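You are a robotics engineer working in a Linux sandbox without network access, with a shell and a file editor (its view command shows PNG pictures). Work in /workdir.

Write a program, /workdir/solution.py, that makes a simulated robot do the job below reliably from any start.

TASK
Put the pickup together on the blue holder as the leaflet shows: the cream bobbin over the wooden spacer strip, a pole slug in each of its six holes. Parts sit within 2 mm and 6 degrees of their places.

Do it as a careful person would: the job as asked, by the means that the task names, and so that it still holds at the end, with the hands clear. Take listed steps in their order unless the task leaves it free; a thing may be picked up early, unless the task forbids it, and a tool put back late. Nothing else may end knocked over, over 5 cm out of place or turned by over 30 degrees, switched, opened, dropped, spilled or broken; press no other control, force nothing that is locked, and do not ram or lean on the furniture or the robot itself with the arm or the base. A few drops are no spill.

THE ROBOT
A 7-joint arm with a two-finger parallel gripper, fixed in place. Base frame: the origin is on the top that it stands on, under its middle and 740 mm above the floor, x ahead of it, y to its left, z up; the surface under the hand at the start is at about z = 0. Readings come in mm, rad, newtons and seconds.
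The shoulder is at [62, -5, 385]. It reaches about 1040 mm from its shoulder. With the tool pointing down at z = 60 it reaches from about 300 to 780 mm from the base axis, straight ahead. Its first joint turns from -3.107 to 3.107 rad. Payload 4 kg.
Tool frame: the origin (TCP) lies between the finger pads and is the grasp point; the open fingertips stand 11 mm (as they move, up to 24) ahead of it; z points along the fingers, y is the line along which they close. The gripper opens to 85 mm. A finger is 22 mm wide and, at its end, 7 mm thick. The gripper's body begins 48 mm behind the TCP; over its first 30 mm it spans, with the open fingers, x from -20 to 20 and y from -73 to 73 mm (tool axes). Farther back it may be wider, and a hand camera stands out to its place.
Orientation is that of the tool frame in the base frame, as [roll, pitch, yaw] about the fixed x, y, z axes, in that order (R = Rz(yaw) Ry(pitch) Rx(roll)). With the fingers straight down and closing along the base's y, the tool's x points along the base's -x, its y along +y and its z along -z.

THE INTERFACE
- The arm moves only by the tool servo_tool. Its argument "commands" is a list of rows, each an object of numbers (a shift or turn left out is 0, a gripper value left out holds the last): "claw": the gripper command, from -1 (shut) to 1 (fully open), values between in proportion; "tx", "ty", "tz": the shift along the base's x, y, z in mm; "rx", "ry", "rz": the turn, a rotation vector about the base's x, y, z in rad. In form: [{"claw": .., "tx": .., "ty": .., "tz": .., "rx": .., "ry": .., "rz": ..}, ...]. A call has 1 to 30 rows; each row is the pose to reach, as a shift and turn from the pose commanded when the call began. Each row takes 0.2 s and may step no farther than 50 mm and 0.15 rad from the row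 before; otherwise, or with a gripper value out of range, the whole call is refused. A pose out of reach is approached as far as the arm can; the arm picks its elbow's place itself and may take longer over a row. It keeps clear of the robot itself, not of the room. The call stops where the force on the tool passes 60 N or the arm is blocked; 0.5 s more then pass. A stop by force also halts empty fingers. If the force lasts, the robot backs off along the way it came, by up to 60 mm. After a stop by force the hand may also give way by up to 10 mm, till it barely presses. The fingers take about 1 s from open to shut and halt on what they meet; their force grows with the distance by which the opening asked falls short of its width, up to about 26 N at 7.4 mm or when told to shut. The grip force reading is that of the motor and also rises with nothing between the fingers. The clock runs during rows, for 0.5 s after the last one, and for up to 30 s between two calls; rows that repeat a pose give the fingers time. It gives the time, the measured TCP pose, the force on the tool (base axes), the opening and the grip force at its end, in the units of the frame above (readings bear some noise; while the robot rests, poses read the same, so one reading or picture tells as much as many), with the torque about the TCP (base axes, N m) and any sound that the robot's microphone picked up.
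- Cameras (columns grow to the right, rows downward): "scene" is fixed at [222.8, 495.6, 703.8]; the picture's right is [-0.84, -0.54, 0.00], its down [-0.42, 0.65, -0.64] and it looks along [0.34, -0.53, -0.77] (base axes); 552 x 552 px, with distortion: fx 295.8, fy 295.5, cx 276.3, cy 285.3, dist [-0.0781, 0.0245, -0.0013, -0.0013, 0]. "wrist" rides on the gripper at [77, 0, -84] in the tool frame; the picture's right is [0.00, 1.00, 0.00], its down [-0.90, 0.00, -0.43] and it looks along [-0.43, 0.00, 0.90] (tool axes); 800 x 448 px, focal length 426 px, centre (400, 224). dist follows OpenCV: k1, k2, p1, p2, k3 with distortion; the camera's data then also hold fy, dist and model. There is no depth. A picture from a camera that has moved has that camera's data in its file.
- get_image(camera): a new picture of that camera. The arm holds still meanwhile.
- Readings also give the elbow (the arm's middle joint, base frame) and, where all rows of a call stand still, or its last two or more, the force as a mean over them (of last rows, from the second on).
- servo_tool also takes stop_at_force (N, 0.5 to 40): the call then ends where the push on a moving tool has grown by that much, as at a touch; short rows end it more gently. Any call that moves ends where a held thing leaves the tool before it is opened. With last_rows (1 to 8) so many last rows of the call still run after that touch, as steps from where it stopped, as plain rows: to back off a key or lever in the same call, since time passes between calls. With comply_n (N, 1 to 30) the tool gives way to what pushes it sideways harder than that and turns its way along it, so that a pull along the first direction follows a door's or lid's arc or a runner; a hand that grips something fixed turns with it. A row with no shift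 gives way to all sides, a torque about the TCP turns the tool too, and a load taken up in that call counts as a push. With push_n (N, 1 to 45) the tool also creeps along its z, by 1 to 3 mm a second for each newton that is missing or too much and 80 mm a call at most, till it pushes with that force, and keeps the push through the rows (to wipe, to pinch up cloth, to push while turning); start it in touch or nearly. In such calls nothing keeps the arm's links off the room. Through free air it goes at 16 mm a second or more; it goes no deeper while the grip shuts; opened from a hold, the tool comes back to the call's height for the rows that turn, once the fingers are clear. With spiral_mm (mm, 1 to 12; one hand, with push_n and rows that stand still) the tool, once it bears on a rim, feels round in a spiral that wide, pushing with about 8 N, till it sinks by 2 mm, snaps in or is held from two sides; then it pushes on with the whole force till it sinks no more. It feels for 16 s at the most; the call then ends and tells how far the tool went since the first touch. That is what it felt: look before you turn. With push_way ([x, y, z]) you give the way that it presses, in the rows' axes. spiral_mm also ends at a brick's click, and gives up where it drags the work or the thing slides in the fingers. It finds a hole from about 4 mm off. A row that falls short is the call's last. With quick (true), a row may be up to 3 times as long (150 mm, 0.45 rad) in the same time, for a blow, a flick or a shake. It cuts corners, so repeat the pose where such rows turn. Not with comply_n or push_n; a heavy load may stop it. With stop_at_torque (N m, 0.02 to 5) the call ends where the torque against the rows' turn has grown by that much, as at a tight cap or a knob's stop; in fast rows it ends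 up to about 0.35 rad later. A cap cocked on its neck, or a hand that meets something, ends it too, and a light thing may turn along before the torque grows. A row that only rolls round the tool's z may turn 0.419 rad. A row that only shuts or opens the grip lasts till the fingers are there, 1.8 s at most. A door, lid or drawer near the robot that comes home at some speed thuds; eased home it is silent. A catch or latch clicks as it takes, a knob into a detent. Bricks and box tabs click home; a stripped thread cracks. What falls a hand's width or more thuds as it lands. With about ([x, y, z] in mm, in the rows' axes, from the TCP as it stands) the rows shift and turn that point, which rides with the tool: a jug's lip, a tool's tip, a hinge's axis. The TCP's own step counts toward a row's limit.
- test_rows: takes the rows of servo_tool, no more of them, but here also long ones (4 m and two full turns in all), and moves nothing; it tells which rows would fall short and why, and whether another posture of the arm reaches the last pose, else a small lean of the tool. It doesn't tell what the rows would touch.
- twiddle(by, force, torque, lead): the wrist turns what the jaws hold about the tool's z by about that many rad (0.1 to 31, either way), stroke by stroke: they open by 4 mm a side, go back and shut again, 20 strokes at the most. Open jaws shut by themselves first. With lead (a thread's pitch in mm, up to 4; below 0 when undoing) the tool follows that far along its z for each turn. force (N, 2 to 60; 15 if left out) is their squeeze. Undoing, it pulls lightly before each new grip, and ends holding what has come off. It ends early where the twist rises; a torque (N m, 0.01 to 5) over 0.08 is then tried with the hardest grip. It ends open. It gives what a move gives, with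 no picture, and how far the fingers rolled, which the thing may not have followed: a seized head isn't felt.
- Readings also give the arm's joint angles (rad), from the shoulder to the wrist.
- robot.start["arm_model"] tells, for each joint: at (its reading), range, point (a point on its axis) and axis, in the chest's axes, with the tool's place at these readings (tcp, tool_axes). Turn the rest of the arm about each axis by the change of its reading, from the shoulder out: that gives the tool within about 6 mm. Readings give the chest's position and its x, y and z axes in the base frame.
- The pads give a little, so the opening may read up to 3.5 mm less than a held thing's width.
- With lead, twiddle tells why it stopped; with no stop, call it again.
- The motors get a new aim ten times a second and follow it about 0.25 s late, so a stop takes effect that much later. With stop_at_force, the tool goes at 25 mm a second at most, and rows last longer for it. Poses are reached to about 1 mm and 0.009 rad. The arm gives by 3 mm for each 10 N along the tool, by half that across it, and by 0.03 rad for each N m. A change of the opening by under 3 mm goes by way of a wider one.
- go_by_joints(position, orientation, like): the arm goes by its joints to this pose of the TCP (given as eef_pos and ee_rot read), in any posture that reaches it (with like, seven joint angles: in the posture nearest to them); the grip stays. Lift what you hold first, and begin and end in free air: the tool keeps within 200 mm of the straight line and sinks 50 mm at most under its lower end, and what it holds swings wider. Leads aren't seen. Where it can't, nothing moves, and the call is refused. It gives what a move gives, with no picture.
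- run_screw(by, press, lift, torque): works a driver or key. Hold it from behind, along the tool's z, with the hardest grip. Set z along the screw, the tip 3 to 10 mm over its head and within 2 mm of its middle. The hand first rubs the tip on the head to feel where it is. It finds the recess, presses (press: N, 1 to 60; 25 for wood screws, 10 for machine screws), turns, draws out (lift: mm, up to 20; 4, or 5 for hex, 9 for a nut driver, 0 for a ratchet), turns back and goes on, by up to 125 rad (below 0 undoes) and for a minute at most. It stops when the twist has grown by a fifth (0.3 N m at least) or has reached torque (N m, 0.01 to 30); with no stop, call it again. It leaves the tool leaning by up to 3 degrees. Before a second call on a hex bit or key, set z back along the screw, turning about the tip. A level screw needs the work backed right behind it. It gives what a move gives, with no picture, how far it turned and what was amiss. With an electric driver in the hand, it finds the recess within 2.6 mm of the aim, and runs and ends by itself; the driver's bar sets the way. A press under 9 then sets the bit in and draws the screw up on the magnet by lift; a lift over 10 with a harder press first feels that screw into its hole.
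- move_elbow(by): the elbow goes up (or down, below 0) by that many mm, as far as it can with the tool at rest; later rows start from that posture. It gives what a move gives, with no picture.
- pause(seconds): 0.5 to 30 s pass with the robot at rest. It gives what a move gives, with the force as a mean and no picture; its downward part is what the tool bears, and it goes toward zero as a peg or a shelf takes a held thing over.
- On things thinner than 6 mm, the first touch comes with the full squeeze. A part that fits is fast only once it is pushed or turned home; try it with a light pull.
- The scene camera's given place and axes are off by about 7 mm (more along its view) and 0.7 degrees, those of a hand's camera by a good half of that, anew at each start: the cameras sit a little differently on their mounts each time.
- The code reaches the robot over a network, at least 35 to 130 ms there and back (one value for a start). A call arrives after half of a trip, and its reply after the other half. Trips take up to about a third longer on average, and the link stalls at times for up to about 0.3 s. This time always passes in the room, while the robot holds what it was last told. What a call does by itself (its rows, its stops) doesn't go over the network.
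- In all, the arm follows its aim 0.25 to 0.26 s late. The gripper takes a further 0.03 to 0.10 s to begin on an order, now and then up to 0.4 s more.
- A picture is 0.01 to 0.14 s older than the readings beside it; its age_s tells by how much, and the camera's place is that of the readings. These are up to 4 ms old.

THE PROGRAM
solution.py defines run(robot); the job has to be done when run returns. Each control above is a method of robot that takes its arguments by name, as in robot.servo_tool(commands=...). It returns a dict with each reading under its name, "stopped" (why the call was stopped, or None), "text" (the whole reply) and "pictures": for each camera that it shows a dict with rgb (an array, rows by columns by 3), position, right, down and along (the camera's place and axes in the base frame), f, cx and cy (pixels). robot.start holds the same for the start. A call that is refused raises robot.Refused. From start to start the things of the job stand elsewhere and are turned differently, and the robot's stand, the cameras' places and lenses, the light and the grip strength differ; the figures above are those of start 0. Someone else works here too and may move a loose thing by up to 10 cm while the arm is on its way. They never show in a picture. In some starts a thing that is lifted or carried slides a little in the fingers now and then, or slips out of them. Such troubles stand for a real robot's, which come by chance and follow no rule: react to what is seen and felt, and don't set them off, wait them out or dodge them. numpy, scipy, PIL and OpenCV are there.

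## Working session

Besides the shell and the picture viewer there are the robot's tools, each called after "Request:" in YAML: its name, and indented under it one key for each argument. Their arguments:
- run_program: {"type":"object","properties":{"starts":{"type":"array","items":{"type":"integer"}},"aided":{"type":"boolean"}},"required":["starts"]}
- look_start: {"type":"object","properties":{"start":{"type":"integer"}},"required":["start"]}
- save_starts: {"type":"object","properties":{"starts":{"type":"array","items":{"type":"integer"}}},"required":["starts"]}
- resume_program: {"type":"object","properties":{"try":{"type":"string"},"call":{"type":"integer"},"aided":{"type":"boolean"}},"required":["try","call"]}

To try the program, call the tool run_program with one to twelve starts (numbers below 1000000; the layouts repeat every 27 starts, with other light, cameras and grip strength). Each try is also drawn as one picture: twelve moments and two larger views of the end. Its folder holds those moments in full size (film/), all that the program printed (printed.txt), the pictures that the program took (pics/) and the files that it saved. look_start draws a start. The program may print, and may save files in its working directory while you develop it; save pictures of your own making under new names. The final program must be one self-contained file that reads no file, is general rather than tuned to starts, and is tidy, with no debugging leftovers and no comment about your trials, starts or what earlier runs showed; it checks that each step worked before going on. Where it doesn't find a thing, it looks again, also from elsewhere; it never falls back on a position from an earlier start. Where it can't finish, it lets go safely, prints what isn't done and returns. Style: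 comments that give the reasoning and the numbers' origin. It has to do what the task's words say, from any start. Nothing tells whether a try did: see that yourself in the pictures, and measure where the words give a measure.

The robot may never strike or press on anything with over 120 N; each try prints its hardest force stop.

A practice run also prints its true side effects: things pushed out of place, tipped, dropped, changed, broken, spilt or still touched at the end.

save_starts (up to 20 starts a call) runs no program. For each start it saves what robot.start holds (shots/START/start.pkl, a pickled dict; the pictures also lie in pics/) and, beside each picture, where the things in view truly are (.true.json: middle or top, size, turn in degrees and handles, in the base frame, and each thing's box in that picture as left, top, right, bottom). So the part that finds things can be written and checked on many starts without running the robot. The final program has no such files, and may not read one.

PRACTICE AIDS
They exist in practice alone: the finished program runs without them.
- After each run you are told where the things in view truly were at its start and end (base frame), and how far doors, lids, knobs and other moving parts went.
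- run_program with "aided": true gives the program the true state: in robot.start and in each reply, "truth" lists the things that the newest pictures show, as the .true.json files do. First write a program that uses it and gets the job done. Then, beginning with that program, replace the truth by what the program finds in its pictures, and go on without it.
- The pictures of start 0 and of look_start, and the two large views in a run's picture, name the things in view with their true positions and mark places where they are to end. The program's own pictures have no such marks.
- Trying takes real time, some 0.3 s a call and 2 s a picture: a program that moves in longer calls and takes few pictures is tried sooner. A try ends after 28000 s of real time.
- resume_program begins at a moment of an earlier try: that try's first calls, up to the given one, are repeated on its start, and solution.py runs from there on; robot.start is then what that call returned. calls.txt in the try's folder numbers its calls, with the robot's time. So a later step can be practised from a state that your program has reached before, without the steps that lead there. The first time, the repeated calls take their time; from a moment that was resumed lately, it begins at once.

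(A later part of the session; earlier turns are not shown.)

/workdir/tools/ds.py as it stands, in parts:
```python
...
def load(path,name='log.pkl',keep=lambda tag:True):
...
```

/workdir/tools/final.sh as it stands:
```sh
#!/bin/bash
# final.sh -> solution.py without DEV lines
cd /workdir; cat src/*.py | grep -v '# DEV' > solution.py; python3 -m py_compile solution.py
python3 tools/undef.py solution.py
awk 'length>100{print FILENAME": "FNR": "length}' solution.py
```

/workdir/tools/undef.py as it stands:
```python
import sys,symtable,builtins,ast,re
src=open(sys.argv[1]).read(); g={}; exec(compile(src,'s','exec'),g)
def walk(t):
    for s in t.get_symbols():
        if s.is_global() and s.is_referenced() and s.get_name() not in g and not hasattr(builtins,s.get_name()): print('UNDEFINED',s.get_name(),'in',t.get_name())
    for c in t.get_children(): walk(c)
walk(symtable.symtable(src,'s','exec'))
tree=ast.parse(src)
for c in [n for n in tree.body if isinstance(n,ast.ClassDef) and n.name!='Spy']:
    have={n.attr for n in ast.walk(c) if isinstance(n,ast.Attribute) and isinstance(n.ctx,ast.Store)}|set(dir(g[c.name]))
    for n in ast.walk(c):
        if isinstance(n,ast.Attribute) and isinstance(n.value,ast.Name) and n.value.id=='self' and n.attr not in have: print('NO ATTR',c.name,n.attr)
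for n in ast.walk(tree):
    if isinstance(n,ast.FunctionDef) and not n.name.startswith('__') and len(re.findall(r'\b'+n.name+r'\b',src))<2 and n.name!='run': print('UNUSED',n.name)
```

Request:
run_program:
  starts: [1000,1001,1002,1003,1004,1005,1006,1007,1008]

```text
start 1000: the program ran to its end; ended at 561 s after 497 calls; force stops 0; side effects: none; picture: runs/035_start1000/film.png
truly, at the start (base frame, mm): pickup baseplate middle [636.0, 495.0, 11.0], turned -3.0 degrees; bar magnet middle [484.0, 480.0, 11.0], turned -60.0 degrees; spacer strip middle [610.0, 331.0, 19.0], turned 180.0 degrees; black bobbin middle [513.0, 327.0, 15.0], turned -160.0 degrees; cream bobbin middle [492.0, 248.0, 13.0], turned 172.0 degrees; pole slug middle [668.0, 322.0, 16.0], turned -110.0 degrees; pole slug middle [497.0, 288.0, 7.0], turned 68.0 degrees; pole slug middle [590.0, 299.0, 7.0], turned -129.0 degrees; thumbwheel middle [510.0, 20.0, 25.0], turned 180.0 degrees; switch tip middle [510.0, -20.0, 23.0], turned -180.0 degrees; thumbwheel middle [510.0, 60.0, 25.0], turned 180.0 degrees; dome knob middle [583.0, -26.0, 9.0], turned -180.0 degrees; thumbwheel block middle [510.0, 20.0, 15.0], turned -180.0 degrees; dome knob middle [583.0, 32.0, 9.0], turned -180.0 degrees; dome knob middle [583.0, 90.0, 9.0], turned -180.0 degrees; pick tin middle [405.0, 96.0, 9.0], turned 178.0 degrees
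truly, at the end (base frame, mm): pickup baseplate middle [470.0, 395.0, 36.0], turned 180.0 degrees; black bobbin middle [470.0, 405.0, 45.0], turned -180.0 degrees; cream bobbin middle [470.0, 385.0, 44.0], turned 180.0 degrees; pole slug middle [455.0, 385.0, 45.0], turned 156.0 degrees; pole slug middle [465.0, 385.0, 45.0], turned 12.0 degrees; pole slug middle [445.0, 385.0, 45.0], turned -75.0 degrees; pole slug middle [495.0, 385.0, 45.0], turned -20.0 degrees; pole slug middle [475.0, 385.0, 45.0], turned 13.0 degrees; pole slug middle [485.0, 385.0, 45.0], turned 137.0 degrees; knob box middle [405.0, 250.0, 11.0], turned 176.0 degrees; pickup holder middle [470.0, 395.0, 20.0], turned -180.0 degrees; pickup parts board middle [470.0, 395.0, 9.0], turned 180.0 degrees; string box middle [405.0, 172.0, 9.0], turned -177.0 degrees; tailpiece middle [524.0, 188.0, 7.0], turned 173.0 degrees; green mailer left inner wall middle [296.0, 175.0, 2.0], turned to -0.0 degrees (shut 90.0, open 0.0); pick tin middle [405.0, 96.0, 9.0], turned 178.0 degrees
truly, parts that move: green mailer left front ear turns from 90 (shut) to 0 (open) degrees: -0 at the start, -0 to -0 on the way, -0 at the end; green mailer left inner wall turns from 90 (shut) to 0 (open) degrees: -0 at the start, -0 to -0 on the way, -0 at the end; green mailer left wall top turns from 90 (shut) to 0 (open) degrees: -0 at the start, -0 to -0 on the way, -0 at the end; green mailer left outer wall turns from 90 (shut) to 0 (open) degrees: -0 at the start, -0 to -0 on the way, -0 at the end; green mailer left back ear turns from 90 (shut) to 0 (open) degrees: 0 at the start, 0 to 0 on the way, 0 at the end; green mailer front wall turns from 90 (shut) to 0 (open) degrees: 0 at the start, 0 to 0 on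 the way, 0 at the end; green mailer back wall turns from 90 (shut) to 0 (open) degrees: -0 at the start, -0 to -0 on the way, -0 at the end; green mailer right front ear turns from 90 (shut) to 0 (open) degrees: -0 at the start, -0 to -0 on the way, -0 at the end
The pickup is put together.

start 1001: the program ran to its end; ended at 572 s after 518 calls; force stops 0; side effects: none; picture: runs/035_start1001/film.png
truly, at the start (base frame, mm): pickup baseplate middle [610.0, 440.0, 20.0], turned -180.0 degrees; bar magnet middle [491.0, 480.0, 11.0], turned -35.0 degrees; spacer strip middle [610.0, 331.0, 19.0], turned -180.0 degrees; black bobbin middle [186.0, 389.0, 6.0], turned 147.0 degrees; cream bobbin middle [412.0, 478.0, 15.0], turned -28.0 degrees; pole slug middle [409.0, 523.0, 7.0], turned 21.0 degrees; pole slug middle [549.0, 483.0, 16.0], turned 15.0 degrees; knob box middle [405.0, 250.0, 11.0], turned 176.0 degrees; string box middle [405.0, 172.0, 9.0], turned -177.0 degrees; tailpiece middle [520.0, 190.0, 7.0], turned 177.0 degrees; pickup holder middle [470.0, 395.0, 20.0], turned -180.0 degrees; pickup parts board middle [470.0, 395.0, 9.0], turned -180.0 degrees; saddle bridge middle [583.0, 190.0, 7.0], turned -177.0 degrees; pick tin middle [405.0, 96.0, 9.0], turned 178.0 degrees; thumbwheel middle [510.0, 60.0, 25.0], turned 180.0 degrees; green mailer left inner wall middle [296.0, 175.0, 2.0], turned to -0.0 degrees (shut 90.0, open 0.0)
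truly, at the end (base frame, mm): pickup baseplate middle [470.0, 395.0, 36.0], turned -179.0 degrees; black bobbin middle [470.0, 405.0, 45.0], turned -180.0 degrees; cream bobbin middle [470.0, 385.0, 44.0], turned 1.0 degrees; pole slug middle [485.0, 386.0, 45.0], turned -171.0 degrees; pole slug middle [455.0, 385.0, 45.0], turned 164.0 degrees; pole slug middle [465.0, 385.0, 45.0], turned -14.0 degrees; pole slug middle [475.0, 385.0, 45.0], turned -45.0 degrees; pole slug middle [445.0, 385.0, 45.0], turned -47.0 degrees; pole slug middle [495.0, 386.0, 45.0], turned -29.0 degrees; pickup holder middle [470.0, 395.0, 20.0], turned -180.0 degrees; pickup parts board middle [470.0, 395.0, 9.0], turned -180.0 degrees; knob box middle [405.0, 250.0, 11.0], turned 176.0 degrees; string box middle [405.0, 172.0, 9.0], turned -177.0 degrees; tailpiece middle [520.0, 190.0, 7.0], turned 177.0 degrees; green mailer left inner wall middle [296.0, 175.0, 2.0], turned to -0.0 degrees (shut 90.0, open 0.0); green mailer left front ear middle [217.0, 256.0, 2.0], turned to -0.0 degrees (shut 90.0, open 0.0)
truly, parts that move: green mailer left inner wall turns from 90 (shut) to 0 (open) degrees: -0 at the start, -0 to -0 on the way, -0 at the end; green mailer left front ear turns from 90 (shut) to 0 (open) degrees: -0 at the start, -0 to -0 on the way, -0 at the end; green mailer left wall top turns from 90 (shut) to 0 (open) degrees: -0 at the start, -0 to -0 on the way, -0 at the end; green mailer left outer wall turns from 90 (shut) to 0 (open) degrees: -0 at the start, -0 to -0 on the way, -0 at the end; green mailer left back ear turns from 90 (shut) to 0 (open) degrees: 0 at the start, 0 to 0 on the way, 0 at the end; green mailer front wall turns from 90 (shut)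 to 0 (open) degrees: 0 at the start, 0 to 0 on the way, 0 at the end; green mailer back wall turns from 90 (shut) to 0 (open) degrees: -0 at the start, -0 to -0 on the way, -0 at the end; green mailer right front ear turns from 90 (shut) to 0 (open) degrees: -0 at the start, -0 to -0 on the way, -0 at the end
The pickup is put together.

start 1002: the program ran to its end; ended at 547 s after 543 calls; force stops 0; side effects: none; picture: runs/035_start1002/film.png
truly, at the start (base frame, mm): pickup baseplate middle [636.0, 444.0, 20.0], turned -76.0 degrees; bar magnet middle [618.0, 240.0, 2.0], turned 9.0 degrees; spacer strip middle [660.0, 331.0, 19.0], turned -180.0 degrees; black bobbin middle [342.0, 318.0, 15.0], turned 35.0 degrees; cream bobbin middle [601.0, 283.0, 6.0], turned -175.0 degrees; pole slug middle [523.0, 521.0, 7.0], turned 180.0 degrees; pole slug middle [500.0, 300.0, 7.0], turned 141.0 degrees; pole slug middle [581.0, 339.0, 16.0], turned 31.0 degrees; thumbwheel middle [560.0, 60.0, 25.0], turned 180.0 degrees; thumbwheel middle [560.0, 20.0, 25.0], turned 180.0 degrees; string box middle [455.0, 172.0, 9.0], turned -177.0 degrees; tailpiece middle [570.0, 190.0, 7.0], turned 177.0 degrees; pick tin middle [455.0, 96.0, 9.0], turned 178.0 degrees; dome knob middle [633.0, 90.0, 9.0], turned -180.0 degrees; knob box middle [455.0, 250.0, 11.0], turned 176.0 degrees; saddle bridge middle [633.0, 190.0, 7.0], turned -177.0 degrees
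truly, at the end (base frame, mm): pickup baseplate middle [520.0, 395.0, 36.0], turned -180.0 degrees; black bobbin middle [520.0, 405.0, 45.0], turned 0.0 degrees; cream bobbin middle [519.0, 386.0, 44.0], turned -180.0 degrees; pole slug middle [495.0, 385.0, 45.0], turned 137.0 degrees; pole slug middle [504.0, 385.0, 45.0], turned -19.0 degrees; pole slug middle [514.0, 385.0, 45.0], turned 46.0 degrees; pole slug middle [525.0, 386.0, 45.0], turned 106.0 degrees; pole slug middle [534.0, 386.0, 45.0], turned -136.0 degrees; pole slug middle [545.0, 386.0, 45.0], turned 6.0 degrees; knob box middle [455.0, 250.0, 11.0], turned 176.0 degrees; pickup holder middle [520.0, 395.0, 20.0], turned -180.0 degrees; pickup parts board middle [520.0, 395.0, 9.0], turned -180.0 degrees; string box middle [455.0, 172.0, 9.0], turned -177.0 degrees; tailpiece middle [570.0, 190.0, 7.0], turned 177.0 degrees; green mailer left inner wall middle [346.0, 175.0, 2.0], turned to -0.0 degrees (shut 90.0, open 0.0); green mailer left wall top middle [313.0, 175.0, 2.0], turned to -0.0 degrees (shut 90.0, open 0.0)
truly, parts that move: green mailer left inner wall turns from 90 (shut) to 0 (open) degrees: -0 at the start, -0 to -0 on the way, -0 at the end; green mailer left front ear turns from 90 (shut) to 0 (open) degrees: -0 at the start, -0 to -0 on the way, -0 at the end; green mailer left wall top turns from 90 (shut) to 0 (open) degrees: -0 at the start, -0 to -0 on the way, -0 at the end; green mailer left outer wall turns from 90 (shut) to 0 (open) degrees: -0 at the start, -0 to -0 on the way, -0 at the end; green mailer left back ear turns from 90 (shut) to 0 (open) degrees: 0 at the start, 0 to 0 on the way, 0 at the end; green mailer front wall turns from 90 (shut) to 0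 (open) degrees: 0 at the start, 0 to 0 on the way, 0 at the end; green mailer back wall turns from 90 (shut) to 0 (open) degrees: -0 at the start, -0 to -0 on the way, -0 at the end; green mailer right front ear turns from 90 (shut) to 0 (open) degrees: -0 at the start, -0 to -0 on the way, -0 at the end
magnet: the fingers didn't get it
The pickup is put together.

start 1003: the program ran to its end; ended at 895 s after 685 calls; force stops 0; side effects: none; picture: runs/035_start1003/film.png
truly, at the start (base frame, mm): pickup baseplate middle [484.0, -71.0, 11.0], turned 140.0 degrees; bar magnet middle [579.0, -62.0, 16.0], turned -34.0 degrees; spacer strip middle [524.0, -56.0, 19.0], turned 135.0 degrees; black bobbin middle [203.0, 111.0, 8.0], turned -132.0 degrees; cream bobbin middle [619.0, -11.0, 15.0], turned -152.0 degrees; pole slug middle [619.0, 97.0, 7.0], turned 42.0 degrees; pole slug middle [577.0, 25.0, 16.0], turned -167.0 degrees; pole slug middle [506.0, 162.0, 16.0], turned 80.0 degrees; pole slug middle [475.0, 247.0, 7.0], turned -134.0 degrees; pickup holder middle [470.0, 88.0, 20.0], turned 135.0 degrees; pickup parts board middle [470.0, 88.0, 9.0], turned 135.0 degrees; knob box middle [322.0, 32.0, 11.0], turned 131.0 degrees; tailpiece middle [361.0, -92.0, 7.0], turned 132.0 degrees; string box middle [267.0, -23.0, 9.0], turned 138.0 degrees; saddle bridge middle [405.0, -136.0, 7.0], turned 138.0 degrees
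truly, at the end (base frame, mm): pickup baseplate middle [470.0, 88.0, 36.0], turned 135.0 degrees; black bobbin middle [477.0, 95.0, 45.0], turned -45.0 degrees; cream bobbin middle [464.0, 81.0, 45.0], turned 135.0 degrees; pole slug middle [453.0, 92.0, 45.0], turned -121.0 degrees; pole slug middle [467.0, 78.0, 45.0], turned 24.0 degrees; pole slug middle [446.0, 99.0, 45.0], turned 62.0 degrees; pole slug middle [481.0, 63.0, 45.0], turned -121.0 degrees; pole slug middle [474.0, 71.0, 45.0], turned 37.0 degrees; pole slug middle [460.0, 85.0, 45.0], turned 179.0 degrees; knob box middle [322.0, 32.0, 11.0], turned 131.0 degrees; pickup holder middle [470.0, 88.0, 20.0], turned 135.0 degrees; pickup parts board middle [470.0, 88.0, 9.0], turned 135.0 degrees; string box middle [267.0, -23.0, 9.0], turned 138.0 degrees; tailpiece middle [361.0, -92.0, 7.0], turned 132.0 degrees; saddle bridge middle [405.0, -136.0, 7.0], turned 138.0 degrees; pick tin middle [213.0, -77.0, 9.0], turned 133.0 degrees
truly, parts that move: green mailer left inner wall turns from 90 (shut) to 0 (open) degrees: 0 at the start, 0 to 0 on the way, -0 at the end; green mailer left front ear turns from 90 (shut) to 0 (open) degrees: -0 at the start, -0 to -0 on the way, 0 at the end; green mailer left wall top turns from 90 (shut) to 0 (open) degrees: -0 at the start, -0 to -0 on the way, -0 at the end; green mailer left outer wall turns from 90 (shut) to 0 (open) degrees: -0 at the start, -0 to -0 on the way, 0 at the end; green mailer front wall turns from 90 (shut) to 0 (open) degrees: 0 at the start, 0 to 0 on the way, 0 at the end; green mailer back wall turns from 90 (shut) to 0 (open) degrees: -0 at the start, -0 to -0 on the way, -0 at the end; green mailer right front ear turns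 from 90 (shut) to 0 (open) degrees: -0 at the start, -0 to -0 on the way, 0 at the end; green mailer right outer wall turns from 90 (shut) to 0 (open) degrees: -0 at the start, -0 to -0 on the way, -0 at the end
pole slug: the fingers didn't get it
The pickup is put together.

start 1004: the program ran to its end; ended at 868 s after 673 calls; force stops 0; side effects: none; picture: runs/035_start1004/film.png
truly, at the start (base frame, mm): pickup baseplate middle [503.0, 480.0, 20.0], turned 16.0 degrees; bar magnet middle [666.0, 386.0, 11.0], turned -174.0 degrees; spacer strip middle [610.0, 331.0, 19.0], turned -180.0 degrees; black bobbin middle [262.0, 308.0, 15.0], turned 5.0 degrees; cream bobbin middle [554.0, 260.0, 6.0], turned 155.0 degrees; pole slug middle [433.0, 477.0, 16.0], turned 175.0 degrees; pole slug middle [270.0, 364.0, 16.0], turned -89.0 degrees; pole slug middle [692.0, 305.0, 7.0], turned -105.0 degrees; pole slug middle [646.0, 496.0, 7.0], turned 128.0 degrees; pickup holder middle [470.0, 395.0, 20.0], turned -180.0 degrees; knob box middle [405.0, 250.0, 11.0], turned 176.0 degrees; pickup parts board middle [470.0, 395.0, 9.0], turned -180.0 degrees; green mailer left front ear middle [217.0, 256.0, 2.0], turned to -0.0 degrees (shut 90.0, open 0.0); string box middle [405.0, 172.0, 9.0], turned -177.0 degrees; green mailer left inner wall middle [296.0, 175.0, 2.0], turned to -0.0 degrees (shut 90.0, open 0.0); green mailer left wall top middle [263.0, 175.0, 2.0], turned to -0.0 degrees (shut 90.0, open 0.0)
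truly, at the end (base frame, mm): pickup baseplate middle [470.0, 395.0, 36.0], turned 180.0 degrees; black bobbin middle [470.0, 406.0, 45.0], turned 0.0 degrees; cream bobbin middle [471.0, 385.0, 44.0], turned 0.0 degrees; pole slug middle [445.0, 386.0, 45.0], turned 135.0 degrees; pole slug middle [496.0, 385.0, 45.0], turned 148.0 degrees; pole slug middle [466.0, 386.0, 45.0], turned -105.0 degrees; pole slug middle [456.0, 386.0, 45.0], turned 105.0 degrees; pole slug middle [486.0, 385.0, 45.0], turned -102.0 degrees; pole slug middle [476.0, 386.0, 45.0], turned -135.0 degrees; pickup holder middle [470.0, 395.0, 20.0], turned -180.0 degrees; pickup parts board middle [470.0, 395.0, 9.0], turned 180.0 degrees; knob box middle [405.0, 250.0, 11.0], turned 176.0 degrees; tailpiece middle [526.0, 204.0, 7.0], turned 174.0 degrees; string box middle [405.0, 172.0, 9.0], turned -177.0 degrees; green mailer left inner wall middle [296.0, 175.0, 2.0], turned to -0.0 degrees (shut 90.0, open 0.0); green mailer left front ear middle [217.0, 256.0, 2.0], turned to -0.0 degrees (shut 90.0, open 0.0)
truly, parts that move: green mailer left front ear turns from 90 (shut) to 0 (open) degrees: -0 at the start, -0 to -0 on the way, -0 at the end; green mailer left inner wall turns from 90 (shut) to 0 (open) degrees: -0 at the start, -0 to -0 on the way, -0 at the end; green mailer left wall top turns from 90 (shut) to 0 (open) degrees: -0 at the start, -0 to -0 on the way, -0 at the end; green mailer left outer wall turns from 90 (shut) to 0 (open) degrees: -0 at the start, -0 to -0 on the way, -0 at the end; green mailer left back ear turns from 90 (shut) to 0 (open) degrees: 0 at the start, 0 to 0 on the way, 0 at the end; green mailer front wall turns from 90 (shut) to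 0 (open) degrees: 0 at the start, 0 to 0 on the way, 0 at the end; green mailer back wall turns from 90 (shut) to 0 (open) degrees: -0 at the start, -0 to -0 on the way, -0 at the end; green mailer right front ear turns from 90 (shut) to 0 (open) degrees: -0 at the start, -0 to -0 on the way, -0 at the end
pole slug: the fingers didn't get it
pole slug: the fingers didn't get it
pole slug: the fingers didn't get it
pole slug: stopped in row 11: the held thing left the tool; the commanded pose is now the measured one
pole slug: stopped in row 14: the held thing left the tool; the commanded pose is now the measured one
The pickup is put together.

start 1005: the program ran to its end; ended at 542 s after 490 calls; force stops 0; side effects: none; picture: runs/035_start1005/film.png
truly, at the start (base frame, mm): pickup baseplate middle [636.0, 464.0, 20.0], turned -19.0 degrees; bar magnet middle [660.0, 342.0, 11.0], turned 84.0 degrees; spacer strip middle [610.0, 331.0, 19.0], turned -180.0 degrees; black bobbin middle [198.0, 425.0, 6.0], turned -80.0 degrees; cream bobbin middle [541.0, 249.0, 6.0], turned -23.0 degrees; pole slug middle [549.0, 455.0, 16.0], turned 64.0 degrees; pole slug middle [521.0, 480.0, 16.0], turned 53.0 degrees; pole slug middle [512.0, 443.0, 16.0], turned 128.0 degrees; pole slug middle [504.0, 296.0, 7.0], turned 26.0 degrees; thumbwheel middle [510.0, 60.0, 25.0], turned 180.0 degrees; tailpiece middle [520.0, 190.0, 7.0], turned 177.0 degrees; saddle bridge middle [583.0, 190.0, 7.0], turned -177.0 degrees; dome knob middle [583.0, 90.0, 9.0], turned -180.0 degrees; thumbwheel middle [510.0, 20.0, 25.0], turned 180.0 degrees; string box middle [405.0, 172.0, 9.0], turned -177.0 degrees; pick tin middle [405.0, 96.0, 9.0],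 turned 178.0 degrees
truly, at the end (base frame, mm): pickup baseplate middle [470.0, 395.0, 36.0], turned -180.0 degrees; black bobbin middle [470.0, 404.0, 45.0], turned -180.0 degrees; cream bobbin middle [471.0, 385.0, 44.0], turned 0.0 degrees; pole slug middle [465.0, 385.0, 45.0], turned -10.0 degrees; pole slug middle [485.0, 385.0, 45.0], turned 16.0 degrees; pole slug middle [495.0, 385.0, 45.0], turned -161.0 degrees; pole slug middle [456.0, 385.0, 45.0], turned -152.0 degrees; pole slug middle [446.0, 385.0, 45.0], turned -96.0 degrees; pole slug middle [476.0, 385.0, 45.0], turned -118.0 degrees; knob box middle [405.0, 250.0, 11.0], turned 176.0 degrees; pickup holder middle [470.0, 395.0, 20.0], turned -180.0 degrees; pickup parts board middle [470.0, 395.0, 9.0], turned 180.0 degrees; string box middle [405.0, 172.0, 9.0], turned -177.0 degrees; tailpiece middle [520.0, 190.0, 7.0], turned 177.0 degrees; green mailer left inner wall middle [296.0, 175.0, 2.0], turned to -0.0 degrees (shut 90.0, open 0.0); pick tin middle [405.0, 96.0, 9.0], turned 178.0 degrees
truly, parts that move: green mailer left front ear turns from 90 (shut) to 0 (open) degrees: -0 at the start, -0 to -0 on the way, -0 at the end; green mailer left inner wall turns from 90 (shut) to 0 (open) degrees: -0 at the start, -0 to -0 on the way, -0 at the end; green mailer left wall top turns from 90 (shut) to 0 (open) degrees: -0 at the start, -0 to -0 on the way, -0 at the end; green mailer left outer wall turns from 90 (shut) to 0 (open) degrees: -0 at the start, -0 to -0 on the way, -0 at the end; green mailer left back ear turns from 90 (shut) to 0 (open) degrees: 0 at the start, 0 to 0 on the way, 0 at the end; green mailer front wall turns from 90 (shut) to 0 (open) degrees: 0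 at the start, 0 to 0 on the way, 0 at the end; green mailer back wall turns from 90 (shut) to 0 (open) degrees: -0 at the start, -0 to -0 on the way, -0 at the end; green mailer right front ear turns from 90 (shut) to 0 (open) degrees: -0 at the start, -0 to -0 on the way, -0 at the end
The pickup is put together.

start 1006: the program ran to its end; ended at 524 s after 489 calls; force stops 0; side effects: none; picture: runs/035_start1006/film.png
truly, at the start (base frame, mm): pickup baseplate middle [568.0, 406.0, 20.0], turned 88.0 degrees; bar magnet middle [491.0, 502.0, 8.0], turned 121.0 degrees; spacer strip middle [610.0, 331.0, 19.0], turned 180.0 degrees; black bobbin middle [520.0, 230.0, 6.0], turned 135.0 degrees; cream bobbin middle [332.0, 512.0, 6.0], turned -9.0 degrees; pole slug middle [320.0, 331.0, 16.0], turned 167.0 degrees; pole slug middle [534.0, 342.0, 16.0], turned -88.0 degrees; pole slug middle [481.0, 349.0, 16.0], turned -113.0 degrees; pole slug middle [452.0, 316.0, 16.0], turned 91.0 degrees; pole slug middle [356.0, 381.0, 16.0], turned -103.0 degrees; knob box middle [405.0, 250.0, 11.0], turned 176.0 degrees; string box middle [405.0, 172.0, 9.0], turned -177.0 degrees; tailpiece middle [503.0, 160.0, 7.0], turned 164.0 degrees; pick tin middle [405.0, 96.0, 9.0], turned 178.0 degrees; green mailer left inner wall middle [296.0, 175.0, 2.0], turned to -0.0 degrees (shut 90.0, open 0.0); thumbwheel middle [510.0, 60.0, 25.0], turned 180.0 degrees
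truly, at the end (base frame, mm): pickup baseplate middle [470.0, 396.0, 36.0], turned -180.0 degrees; black bobbin middle [471.0, 405.0, 45.0], turned 180.0 degrees; cream bobbin middle [470.0, 386.0, 44.0], turned 0.0 degrees; pole slug middle [486.0, 386.0, 45.0], turned 140.0 degrees; pole slug middle [496.0, 386.0, 45.0], turned -98.0 degrees; pole slug middle [446.0, 386.0, 45.0], turned -134.0 degrees; pole slug middle [465.0, 386.0, 45.0], turned 162.0 degrees; pole slug middle [456.0, 386.0, 45.0], turned 35.0 degrees; pole slug middle [476.0, 386.0, 45.0], turned -165.0 degrees; knob box middle [405.0, 250.0, 11.0], turned 176.0 degrees; pickup holder middle [470.0, 395.0, 20.0], turned 180.0 degrees; pickup parts board middle [470.0, 395.0, 9.0], turned 180.0 degrees; string box middle [405.0, 172.0, 9.0], turned -177.0 degrees; tailpiece middle [503.0, 160.0, 7.0], turned 164.0 degrees; green mailer left inner wall middle [296.0, 175.0, 2.0], turned to -0.0 degrees (shut 90.0, open 0.0); saddle bridge middle [583.0, 190.0, 7.0], turned -177.0 degrees
truly, parts that move: green mailer left inner wall turns from 90 (shut) to 0 (open) degrees: -0 at the start, -0 to -0 on the way, -0 at the end; green mailer left front ear turns from 90 (shut) to 0 (open) degrees: -0 at the start, -0 to -0 on the way, -0 at the end; green mailer left wall top turns from 90 (shut) to 0 (open) degrees: -0 at the start, -0 to -0 on the way, -0 at the end; green mailer left outer wall turns from 90 (shut) to 0 (open) degrees: -0 at the start, -0 to -0 on the way, -0 at the end; green mailer front wall turns from 90 (shut) to 0 (open) degrees: 0 at the start, 0 to 0 on the way, 0 at the end; green mailer left back ear turns from 90 (shut) to 0 (open) degrees: 0 at the start, 0 to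 0 on the way, 0 at the end; green mailer back wall turns from 90 (shut) to 0 (open) degrees: -0 at the start, -0 to -0 on the way, -0 at the end; green mailer right front ear turns from 90 (shut) to 0 (open) degrees: -0 at the start, -0 to -0 on the way, -0 at the end
The pickup is put together.

start 1007: the program ran to its end; ended at 553 s after 528 calls; force stops 0; side effects: none; picture: runs/035_start1007/film.png
truly, at the start (base frame, mm): pickup baseplate middle [630.0, 507.0, 13.0], turned 169.0 degrees; bar magnet middle [420.0, 464.0, 11.0], turned -159.0 degrees; spacer strip middle [610.0, 331.0, 19.0], turned 180.0 degrees; black bobbin middle [357.0, 323.0, 15.0], turned -146.0 degrees; cream bobbin middle [263.0, 495.0, 10.0], turned 17.0 degrees; pole slug middle [554.0, 316.0, 16.0], turned -31.0 degrees; pole slug middle [500.0, 476.0, 16.0], turned -28.0 degrees; pole slug middle [392.0, 386.0, 16.0], turned 21.0 degrees; pole slug middle [376.0, 507.0, 7.0], turned -34.0 degrees; pickup holder middle [470.0, 395.0, 20.0], turned 180.0 degrees; knob box middle [405.0, 250.0, 11.0], turned 176.0 degrees; pickup parts board middle [470.0, 395.0, 9.0], turned 180.0 degrees; green mailer left front ear middle [217.0, 256.0, 2.0], turned to -0.0 degrees (shut 90.0, open 0.0); green mailer left inner wall middle [296.0, 175.0, 2.0], turned to -0.0 degrees (shut 90.0, open 0.0); green mailer left wall top middle [263.0, 175.0, 2.0], turned to -0.0 degrees (shut 90.0, open 0.0); string box middle [405.0, 172.0, 9.0], turned -177.0 degrees
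truly, at the end (base frame, mm): pickup baseplate middle [471.0, 395.0, 36.0], turned -180.0 degrees; black bobbin middle [470.0, 405.0, 45.0], turned -180.0 degrees; cream bobbin middle [471.0, 386.0, 44.0], turned 0.0 degrees; pole slug middle [466.0, 386.0, 45.0], turned -64.0 degrees; pole slug middle [496.0, 386.0, 45.0], turned -80.0 degrees; pole slug middle [486.0, 386.0, 45.0], turned 15.0 degrees; pole slug middle [476.0, 386.0, 45.0], turned -166.0 degrees; pole slug middle [445.0, 386.0, 45.0], turned -13.0 degrees; pole slug middle [456.0, 386.0, 45.0], turned -146.0 degrees; knob box middle [405.0, 250.0, 11.0], turned 176.0 degrees; pickup holder middle [470.0, 395.0, 20.0], turned -180.0 degrees; pickup parts board middle [470.0, 395.0, 9.0], turned -180.0 degrees; string box middle [405.0, 172.0, 9.0], turned -177.0 degrees; tailpiece middle [520.0, 190.0, 7.0], turned 177.0 degrees; green mailer left inner wall middle [296.0, 175.0, 2.0], turned to -0.0 degrees (shut 90.0, open 0.0); pick tin middle [405.0, 96.0, 9.0], turned 178.0 degrees
truly, parts that move: green mailer left front ear turns from 90 (shut) to 0 (open) degrees: -0 at the start, -0 to -0 on the way, -0 at the end; green mailer left inner wall turns from 90 (shut) to 0 (open) degrees: -0 at the start, -0 to -0 on the way, -0 at the end; green mailer left wall top turns from 90 (shut) to 0 (open) degrees: -0 at the start, -0 to -0 on the way, -0 at the end; green mailer left outer wall turns from 90 (shut) to 0 (open) degrees: -0 at the start, -0 to -0 on the way, -0 at the end; green mailer left back ear turns from 90 (shut) to 0 (open) degrees: 0 at the start, 0 to 0 on the way, 0 at the end; green mailer front wall turns from 90 (shut) to 0 (open) degrees: 0 at the start, 0 to 0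 on the way, 0 at the end; green mailer back wall turns from 90 (shut) to 0 (open) degrees: -0 at the start, -0 to -0 on the way, -0 at the end; green mailer right front ear turns from 90 (shut) to 0 (open) degrees: -0 at the start, -0 to -0 on the way, -0 at the end
The pickup is put together.

start 1008: the program ran to its end; ended at 575 s after 548 calls; force stops 0; side effects: none; picture: runs/035_start1008/film.png
truly, at the start (base frame, mm): pickup baseplate middle [743.0, -120.0, 20.0], turned 135.0 degrees; bar magnet middle [723.0, -213.0, 14.0], turned 115.0 degrees; spacer strip middle [665.0, -197.0, 19.0], turned 135.0 degrees; black bobbin middle [584.0, -203.0, 6.0], turned -43.0 degrees; cream bobbin middle [513.0, 2.0, 15.0], turned 178.0 degrees; pole slug middle [518.0, -164.0, 7.0], turned 16.0 degrees; pole slug middle [403.0, -11.0, 7.0], turned 150.0 degrees; pole slug middle [476.0, 194.0, 7.0], turned -116.0 degrees; pole slug middle [453.0, 169.0, 7.0], turned -154.0 degrees; green mailer left front ear middle [334.0, 27.0, 2.0], turned to -0.0 degrees (shut 90.0, open 0.0); green mailer front wall middle [252.0, 111.0, 2.0], turned to 0.0 degrees (shut 90.0, open 0.0); green mailer left outer wall middle [286.0, -38.0, 2.0], turned to -0.0 degrees (shut 90.0, open 0.0); green mailer left wall top middle [310.0, -62.0, 2.0], turned to -0.0 degrees (shut 90.0, open 0.0); green mailer middle [194.0, 53.0, 2.0], turned 135.0 degrees; green mailer left inner wall middle [333.0, -85.0, 2.0], turned to -0.0 degrees (shut 90.0, open 0.0); knob box middle [463.0, -109.0, 11.0], turned 131.0 degrees
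truly, at the end (base frame, mm): pickup baseplate middle [612.0, -53.0, 36.0], turned 135.0 degrees; black bobbin middle [619.0, -46.0, 45.0], turned -45.0 degrees; cream bobbin middle [605.0, -60.0, 45.0], turned 135.0 degrees; pole slug middle [602.0, -57.0, 45.0], turned 88.0 degrees; pole slug middle [588.0, -43.0, 45.0], turned -9.0 degrees; pole slug middle [623.0, -78.0, 45.0], turned 106.0 degrees; pole slug middle [616.0, -71.0, 45.0], turned 118.0 degrees; pole slug middle [595.0, -50.0, 45.0], turned -175.0 degrees; pole slug middle [609.0, -64.0, 45.0], turned 111.0 degrees; pickup holder middle [612.0, -53.0, 20.0], turned 135.0 degrees; pickup parts board middle [612.0, -53.0, 9.0], turned 135.0 degrees; knob box middle [463.0, -109.0, 11.0], turned 131.0 degrees; string box middle [408.0, -165.0, 9.0], turned 138.0 degrees; tailpiece middle [502.0, -233.0, 7.0], turned 132.0 degrees; saddle bridge middle [547.0, -278.0, 7.0], turned 138.0 degrees; green mailer left inner wall middle [333.0, -85.0, 2.0], turned to -0.0 degrees (shut 90.0, open 0.0)
truly, parts that move: green mailer left front ear turns from 90 (shut) to 0 (open) degrees: -0 at the start, -0 to -0 on the way, -0 at the end; green mailer front wall turns from 90 (shut) to 0 (open) degrees: 0 at the start, 0 to 0 on the way, 0 at the end; green mailer left outer wall turns from 90 (shut) to 0 (open) degrees: -0 at the start, -0 to -0 on the way, -0 at the end; green mailer left wall top turns from 90 (shut) to 0 (open) degrees: -0 at the start, -0 to -0 on the way, -0 at the end; green mailer left inner wall turns from 90 (shut) to 0 (open) degrees: -0 at the start, -0 to -0 on the way, -0 at the end; green mailer left back ear turns from 90 (shut) to 0 (open) degrees: 0 at the start, 0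 to 0 on the way, 0 at the end; green mailer back wall turns from 90 (shut) to 0 (open) degrees: -0 at the start, -0 to -0 on the way, -0 at the end; green mailer right front ear turns from 90 (shut) to 0 (open) degrees: -0 at the start, -0 to -0 on the way, -0 at the end
The pickup is put together.
```

View /workdir/runs/035_start1004/film.png

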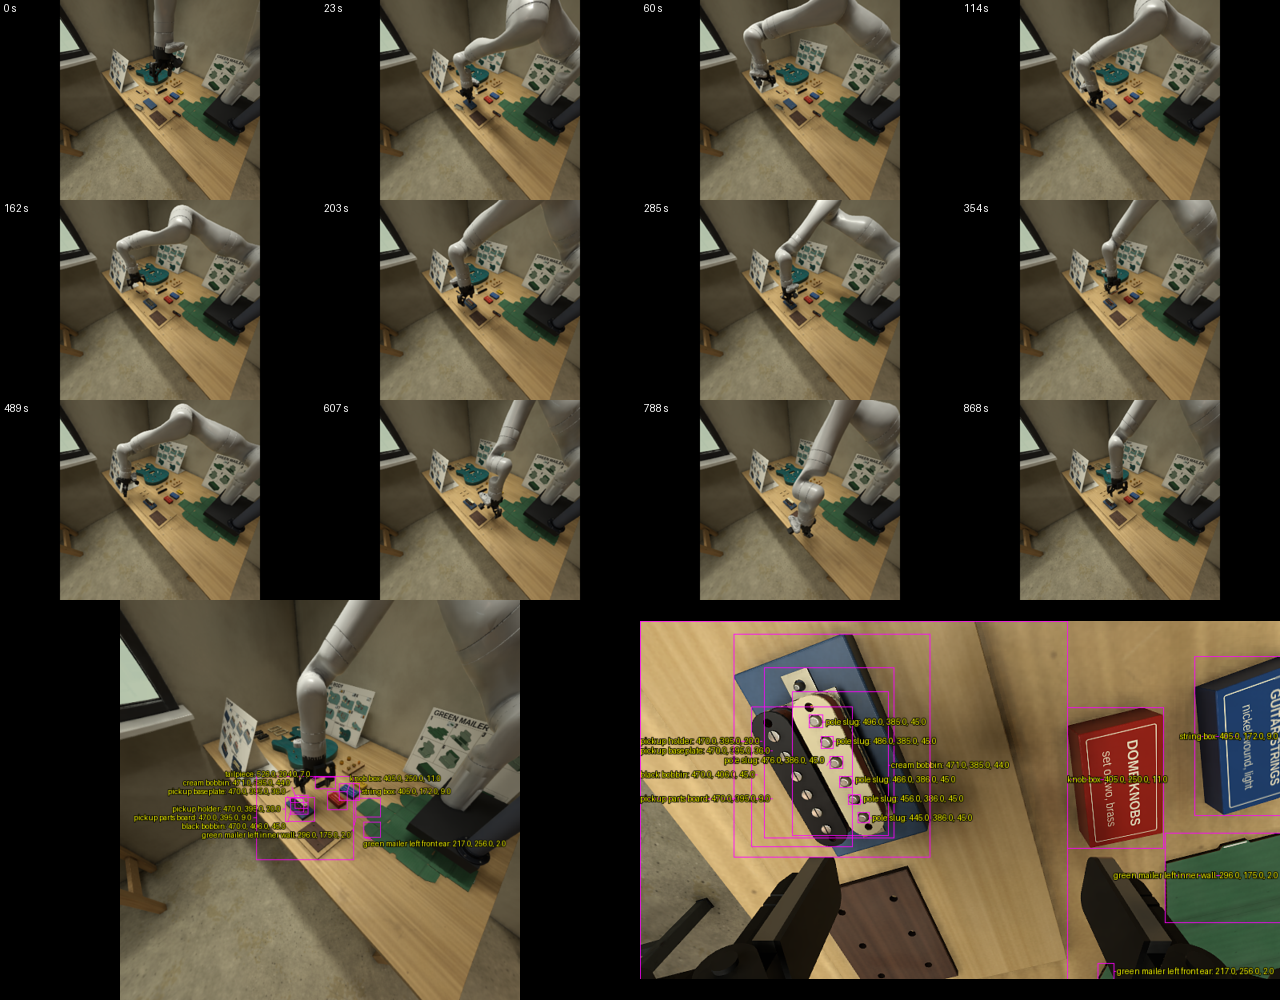

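```bash
cd /workdir; cp solution.py /tmp/final_v035.py; cp -r src /tmp/src_v035; ls runs/035_start1004 runs/035_start1004/film; ls runs/035_start1004/pics | tail -5; ls runs/035_start1004/pics | wc -l; du -sh runs; df -h /workdir | tail -1; ls pics | head -50
```

```text
runs/035_start1004:
calls.txt
film
film.png
pics
printed.txt
solution.py

runs/035_start1004/film:
00_0s.png
01_23s.png
02_60s.png
03_114s.png
04_162s.png
05_203s.png
06_285s.png
07_354s.png
08_489s.png
09_607s.png
10_788s.png
11_868s.png
719_wrist.png
721_wrist.json
721_wrist.png
723_wrist.json
723_wrist.png
496
7.7G	runs
/dev/vda        252G  9.2G   73G  12% /
m.png
```

```bash
cd /workdir; head -5 runs/035_start1004/calls.txt | cut -c1-200; sed -n 200,215p runs/035_start1004/calls.txt | cut -c1-200; cat runs/035_start1004/pics/723_wrist.json; ls runs | head -30; ls runs/035_start1004/pics | head
```

```text
1 2.6 s servo_tool
2 2.7 s get_image
3 5.0 s servo_tool
4 5.2 s get_image
5 7.8 s servo_tool
200 300.4 s servo_tool
201 300.6 s get_image
202 301.4 s servo_tool
203 303.5 s servo_tool
204 303.6 s get_image
205 305.4 s servo_tool
206 306.7 s servo_tool
207 309.0 s servo_tool
208 309.1 s get_image
209 310.1 s servo_tool
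210 310.2 s get_image
211 311.4 s servo_tool
212 311.5 s get_image
213 312.4 s servo_tool
214 312.6 s get_image
215 313.4 s servo_tool
{"position": [508.6, 314.3, 201.1], "right": [-0.3125, -0.9499, 0.0025], "down": [-0.8574, 0.2832, 0.4298], "along": [-0.409, 0.1322, -0.9029], "f": 426.4, "cx": 400.0, "cy": 224.0, "age_s": 0.04}002_start1
004_start4
005_start4
006_start4
007_start5
008_start5
009_start5
010_start5
011_start5
012_start0
012_start3
012_start4
013_start1
013_start12
013_start4
014_start3
015_start3
016_start30
016_start57
017_start30
018_start30
019_start30
020_start30
021_start0
021_start22
021_start23
021_start5
022_start0
022_start30
023_start0
000_scene.json
000_scene.png
000_wrist.json
000_wrist.png
002_wrist.json
002_wrist.png
005_wrist.json
005_wrist.png
007_wrist.json
007_wrist.png
```

```bash
cd /workdir; cat > tools/hidden.py <<'EOF'
# hidden.py RUN -> pics/hid.png: spacer and magnet before they are covered, seen from above
import sys,glob,json,cv2,numpy as np
HOLD=[((611.9,-52.8),135),((470,395.1),180),((520,395),180),((470.2,88.6),135)]
def cam(j): return np.array(j['position']),np.array([j['right'],j['down'],j['along']]),j['f']
def rect(f,h,z,s=4):
    j=json.load(open(f[:-4]+'.json')); p,R,fo=cam(j); a=np.radians(h[1])
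    y,x=np.mgrid[-26*s:26*s,-50*s:50*s]/s; y=-y
    P=np.dstack([h[0][0]+x*np.cos(a)-y*np.sin(a),h[0][1]+x*np.sin(a)+y*np.cos(a),0*x+z])
    L=(P-p)@R.T
    if L[...,2].min()<40 or L[...,2].mean()>215: return None
    u,v=j['cx']+fo*L[...,0]/L[...,2],j['cy']+fo*L[...,1]/L[...,2]
    if u.min()<0 or v.min()<0 or u.max()>800 or v.max()>448: return None
    return cv2.remap(cv2.imread(f),u.astype('f4'),v.astype('f4'),cv2.INTER_LINEAR)
tiles=[]
for d in sorted(glob.glob(f'/workdir/runs/{sys.argv[1]}_*')):
    fs=sorted(glob.glob(d+'/pics/*_wrist.png'),key=lambda f:int(f.split('/')[-1].split('_')[0]))
    p,R,_=cam(json.load(open(fs[-1][:-4]+'.json'))); q=p+R[2]*(45-p[2])/R[2,2]
    c=[]
    for f in fs[-3:]:
        p,R,_=cam(json.load(open(f[:-4]+'.json'))); c.append(p+R[2]*(45-p[2])/R[2,2])
    h=min(HOLD,key=lambda h:np.linalg.norm(np.mean(c,0)[:2]-h[0]))
    good=[]
    for f in fs[:len(fs)*3//4]:
        im=rect(f,h,38.7)
        if im is None: continue
        g=np.log(im.astype('f4')+8); red=(g[...,2]-g[...,1]>0.45)&(g[...,1]-g[...,0]<0.6)
        band=red[40:92,80:320].mean()
        if band>0.3: good.append((f,im,np.median(im[130:175,80:320]),red[40:92,80:320].mean()))
    # pictures with the spacer in view: the last before the black bobbin is the last with a bright lower edge
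    pick=[g for g in good if np.median(g[1][166:174,100:300])>70][-1:]+good[-1:]
    for f,im,*_ in pick:
        im=im.copy(); cv2.putText(im,d[-4:]+' '+f.split('/')[-1][:3],(2,14),0,0.5,(0,255,255),1); tiles.append(im)
    tiles+= [np.zeros((208,400,3),'u1')]*(2-len(pick))
tiles+=[np.zeros((208,400,3),'u1')]*(-len(tiles)%4)
cv2.imwrite('/workdir/pics/hid.png',np.vstack([np.hstack(tiles[i:i+4]) for i in range(0,len(tiles),4)]))
EOF
timeout 500 python3 tools/hidden.py 035
```

```text
(no output)
```

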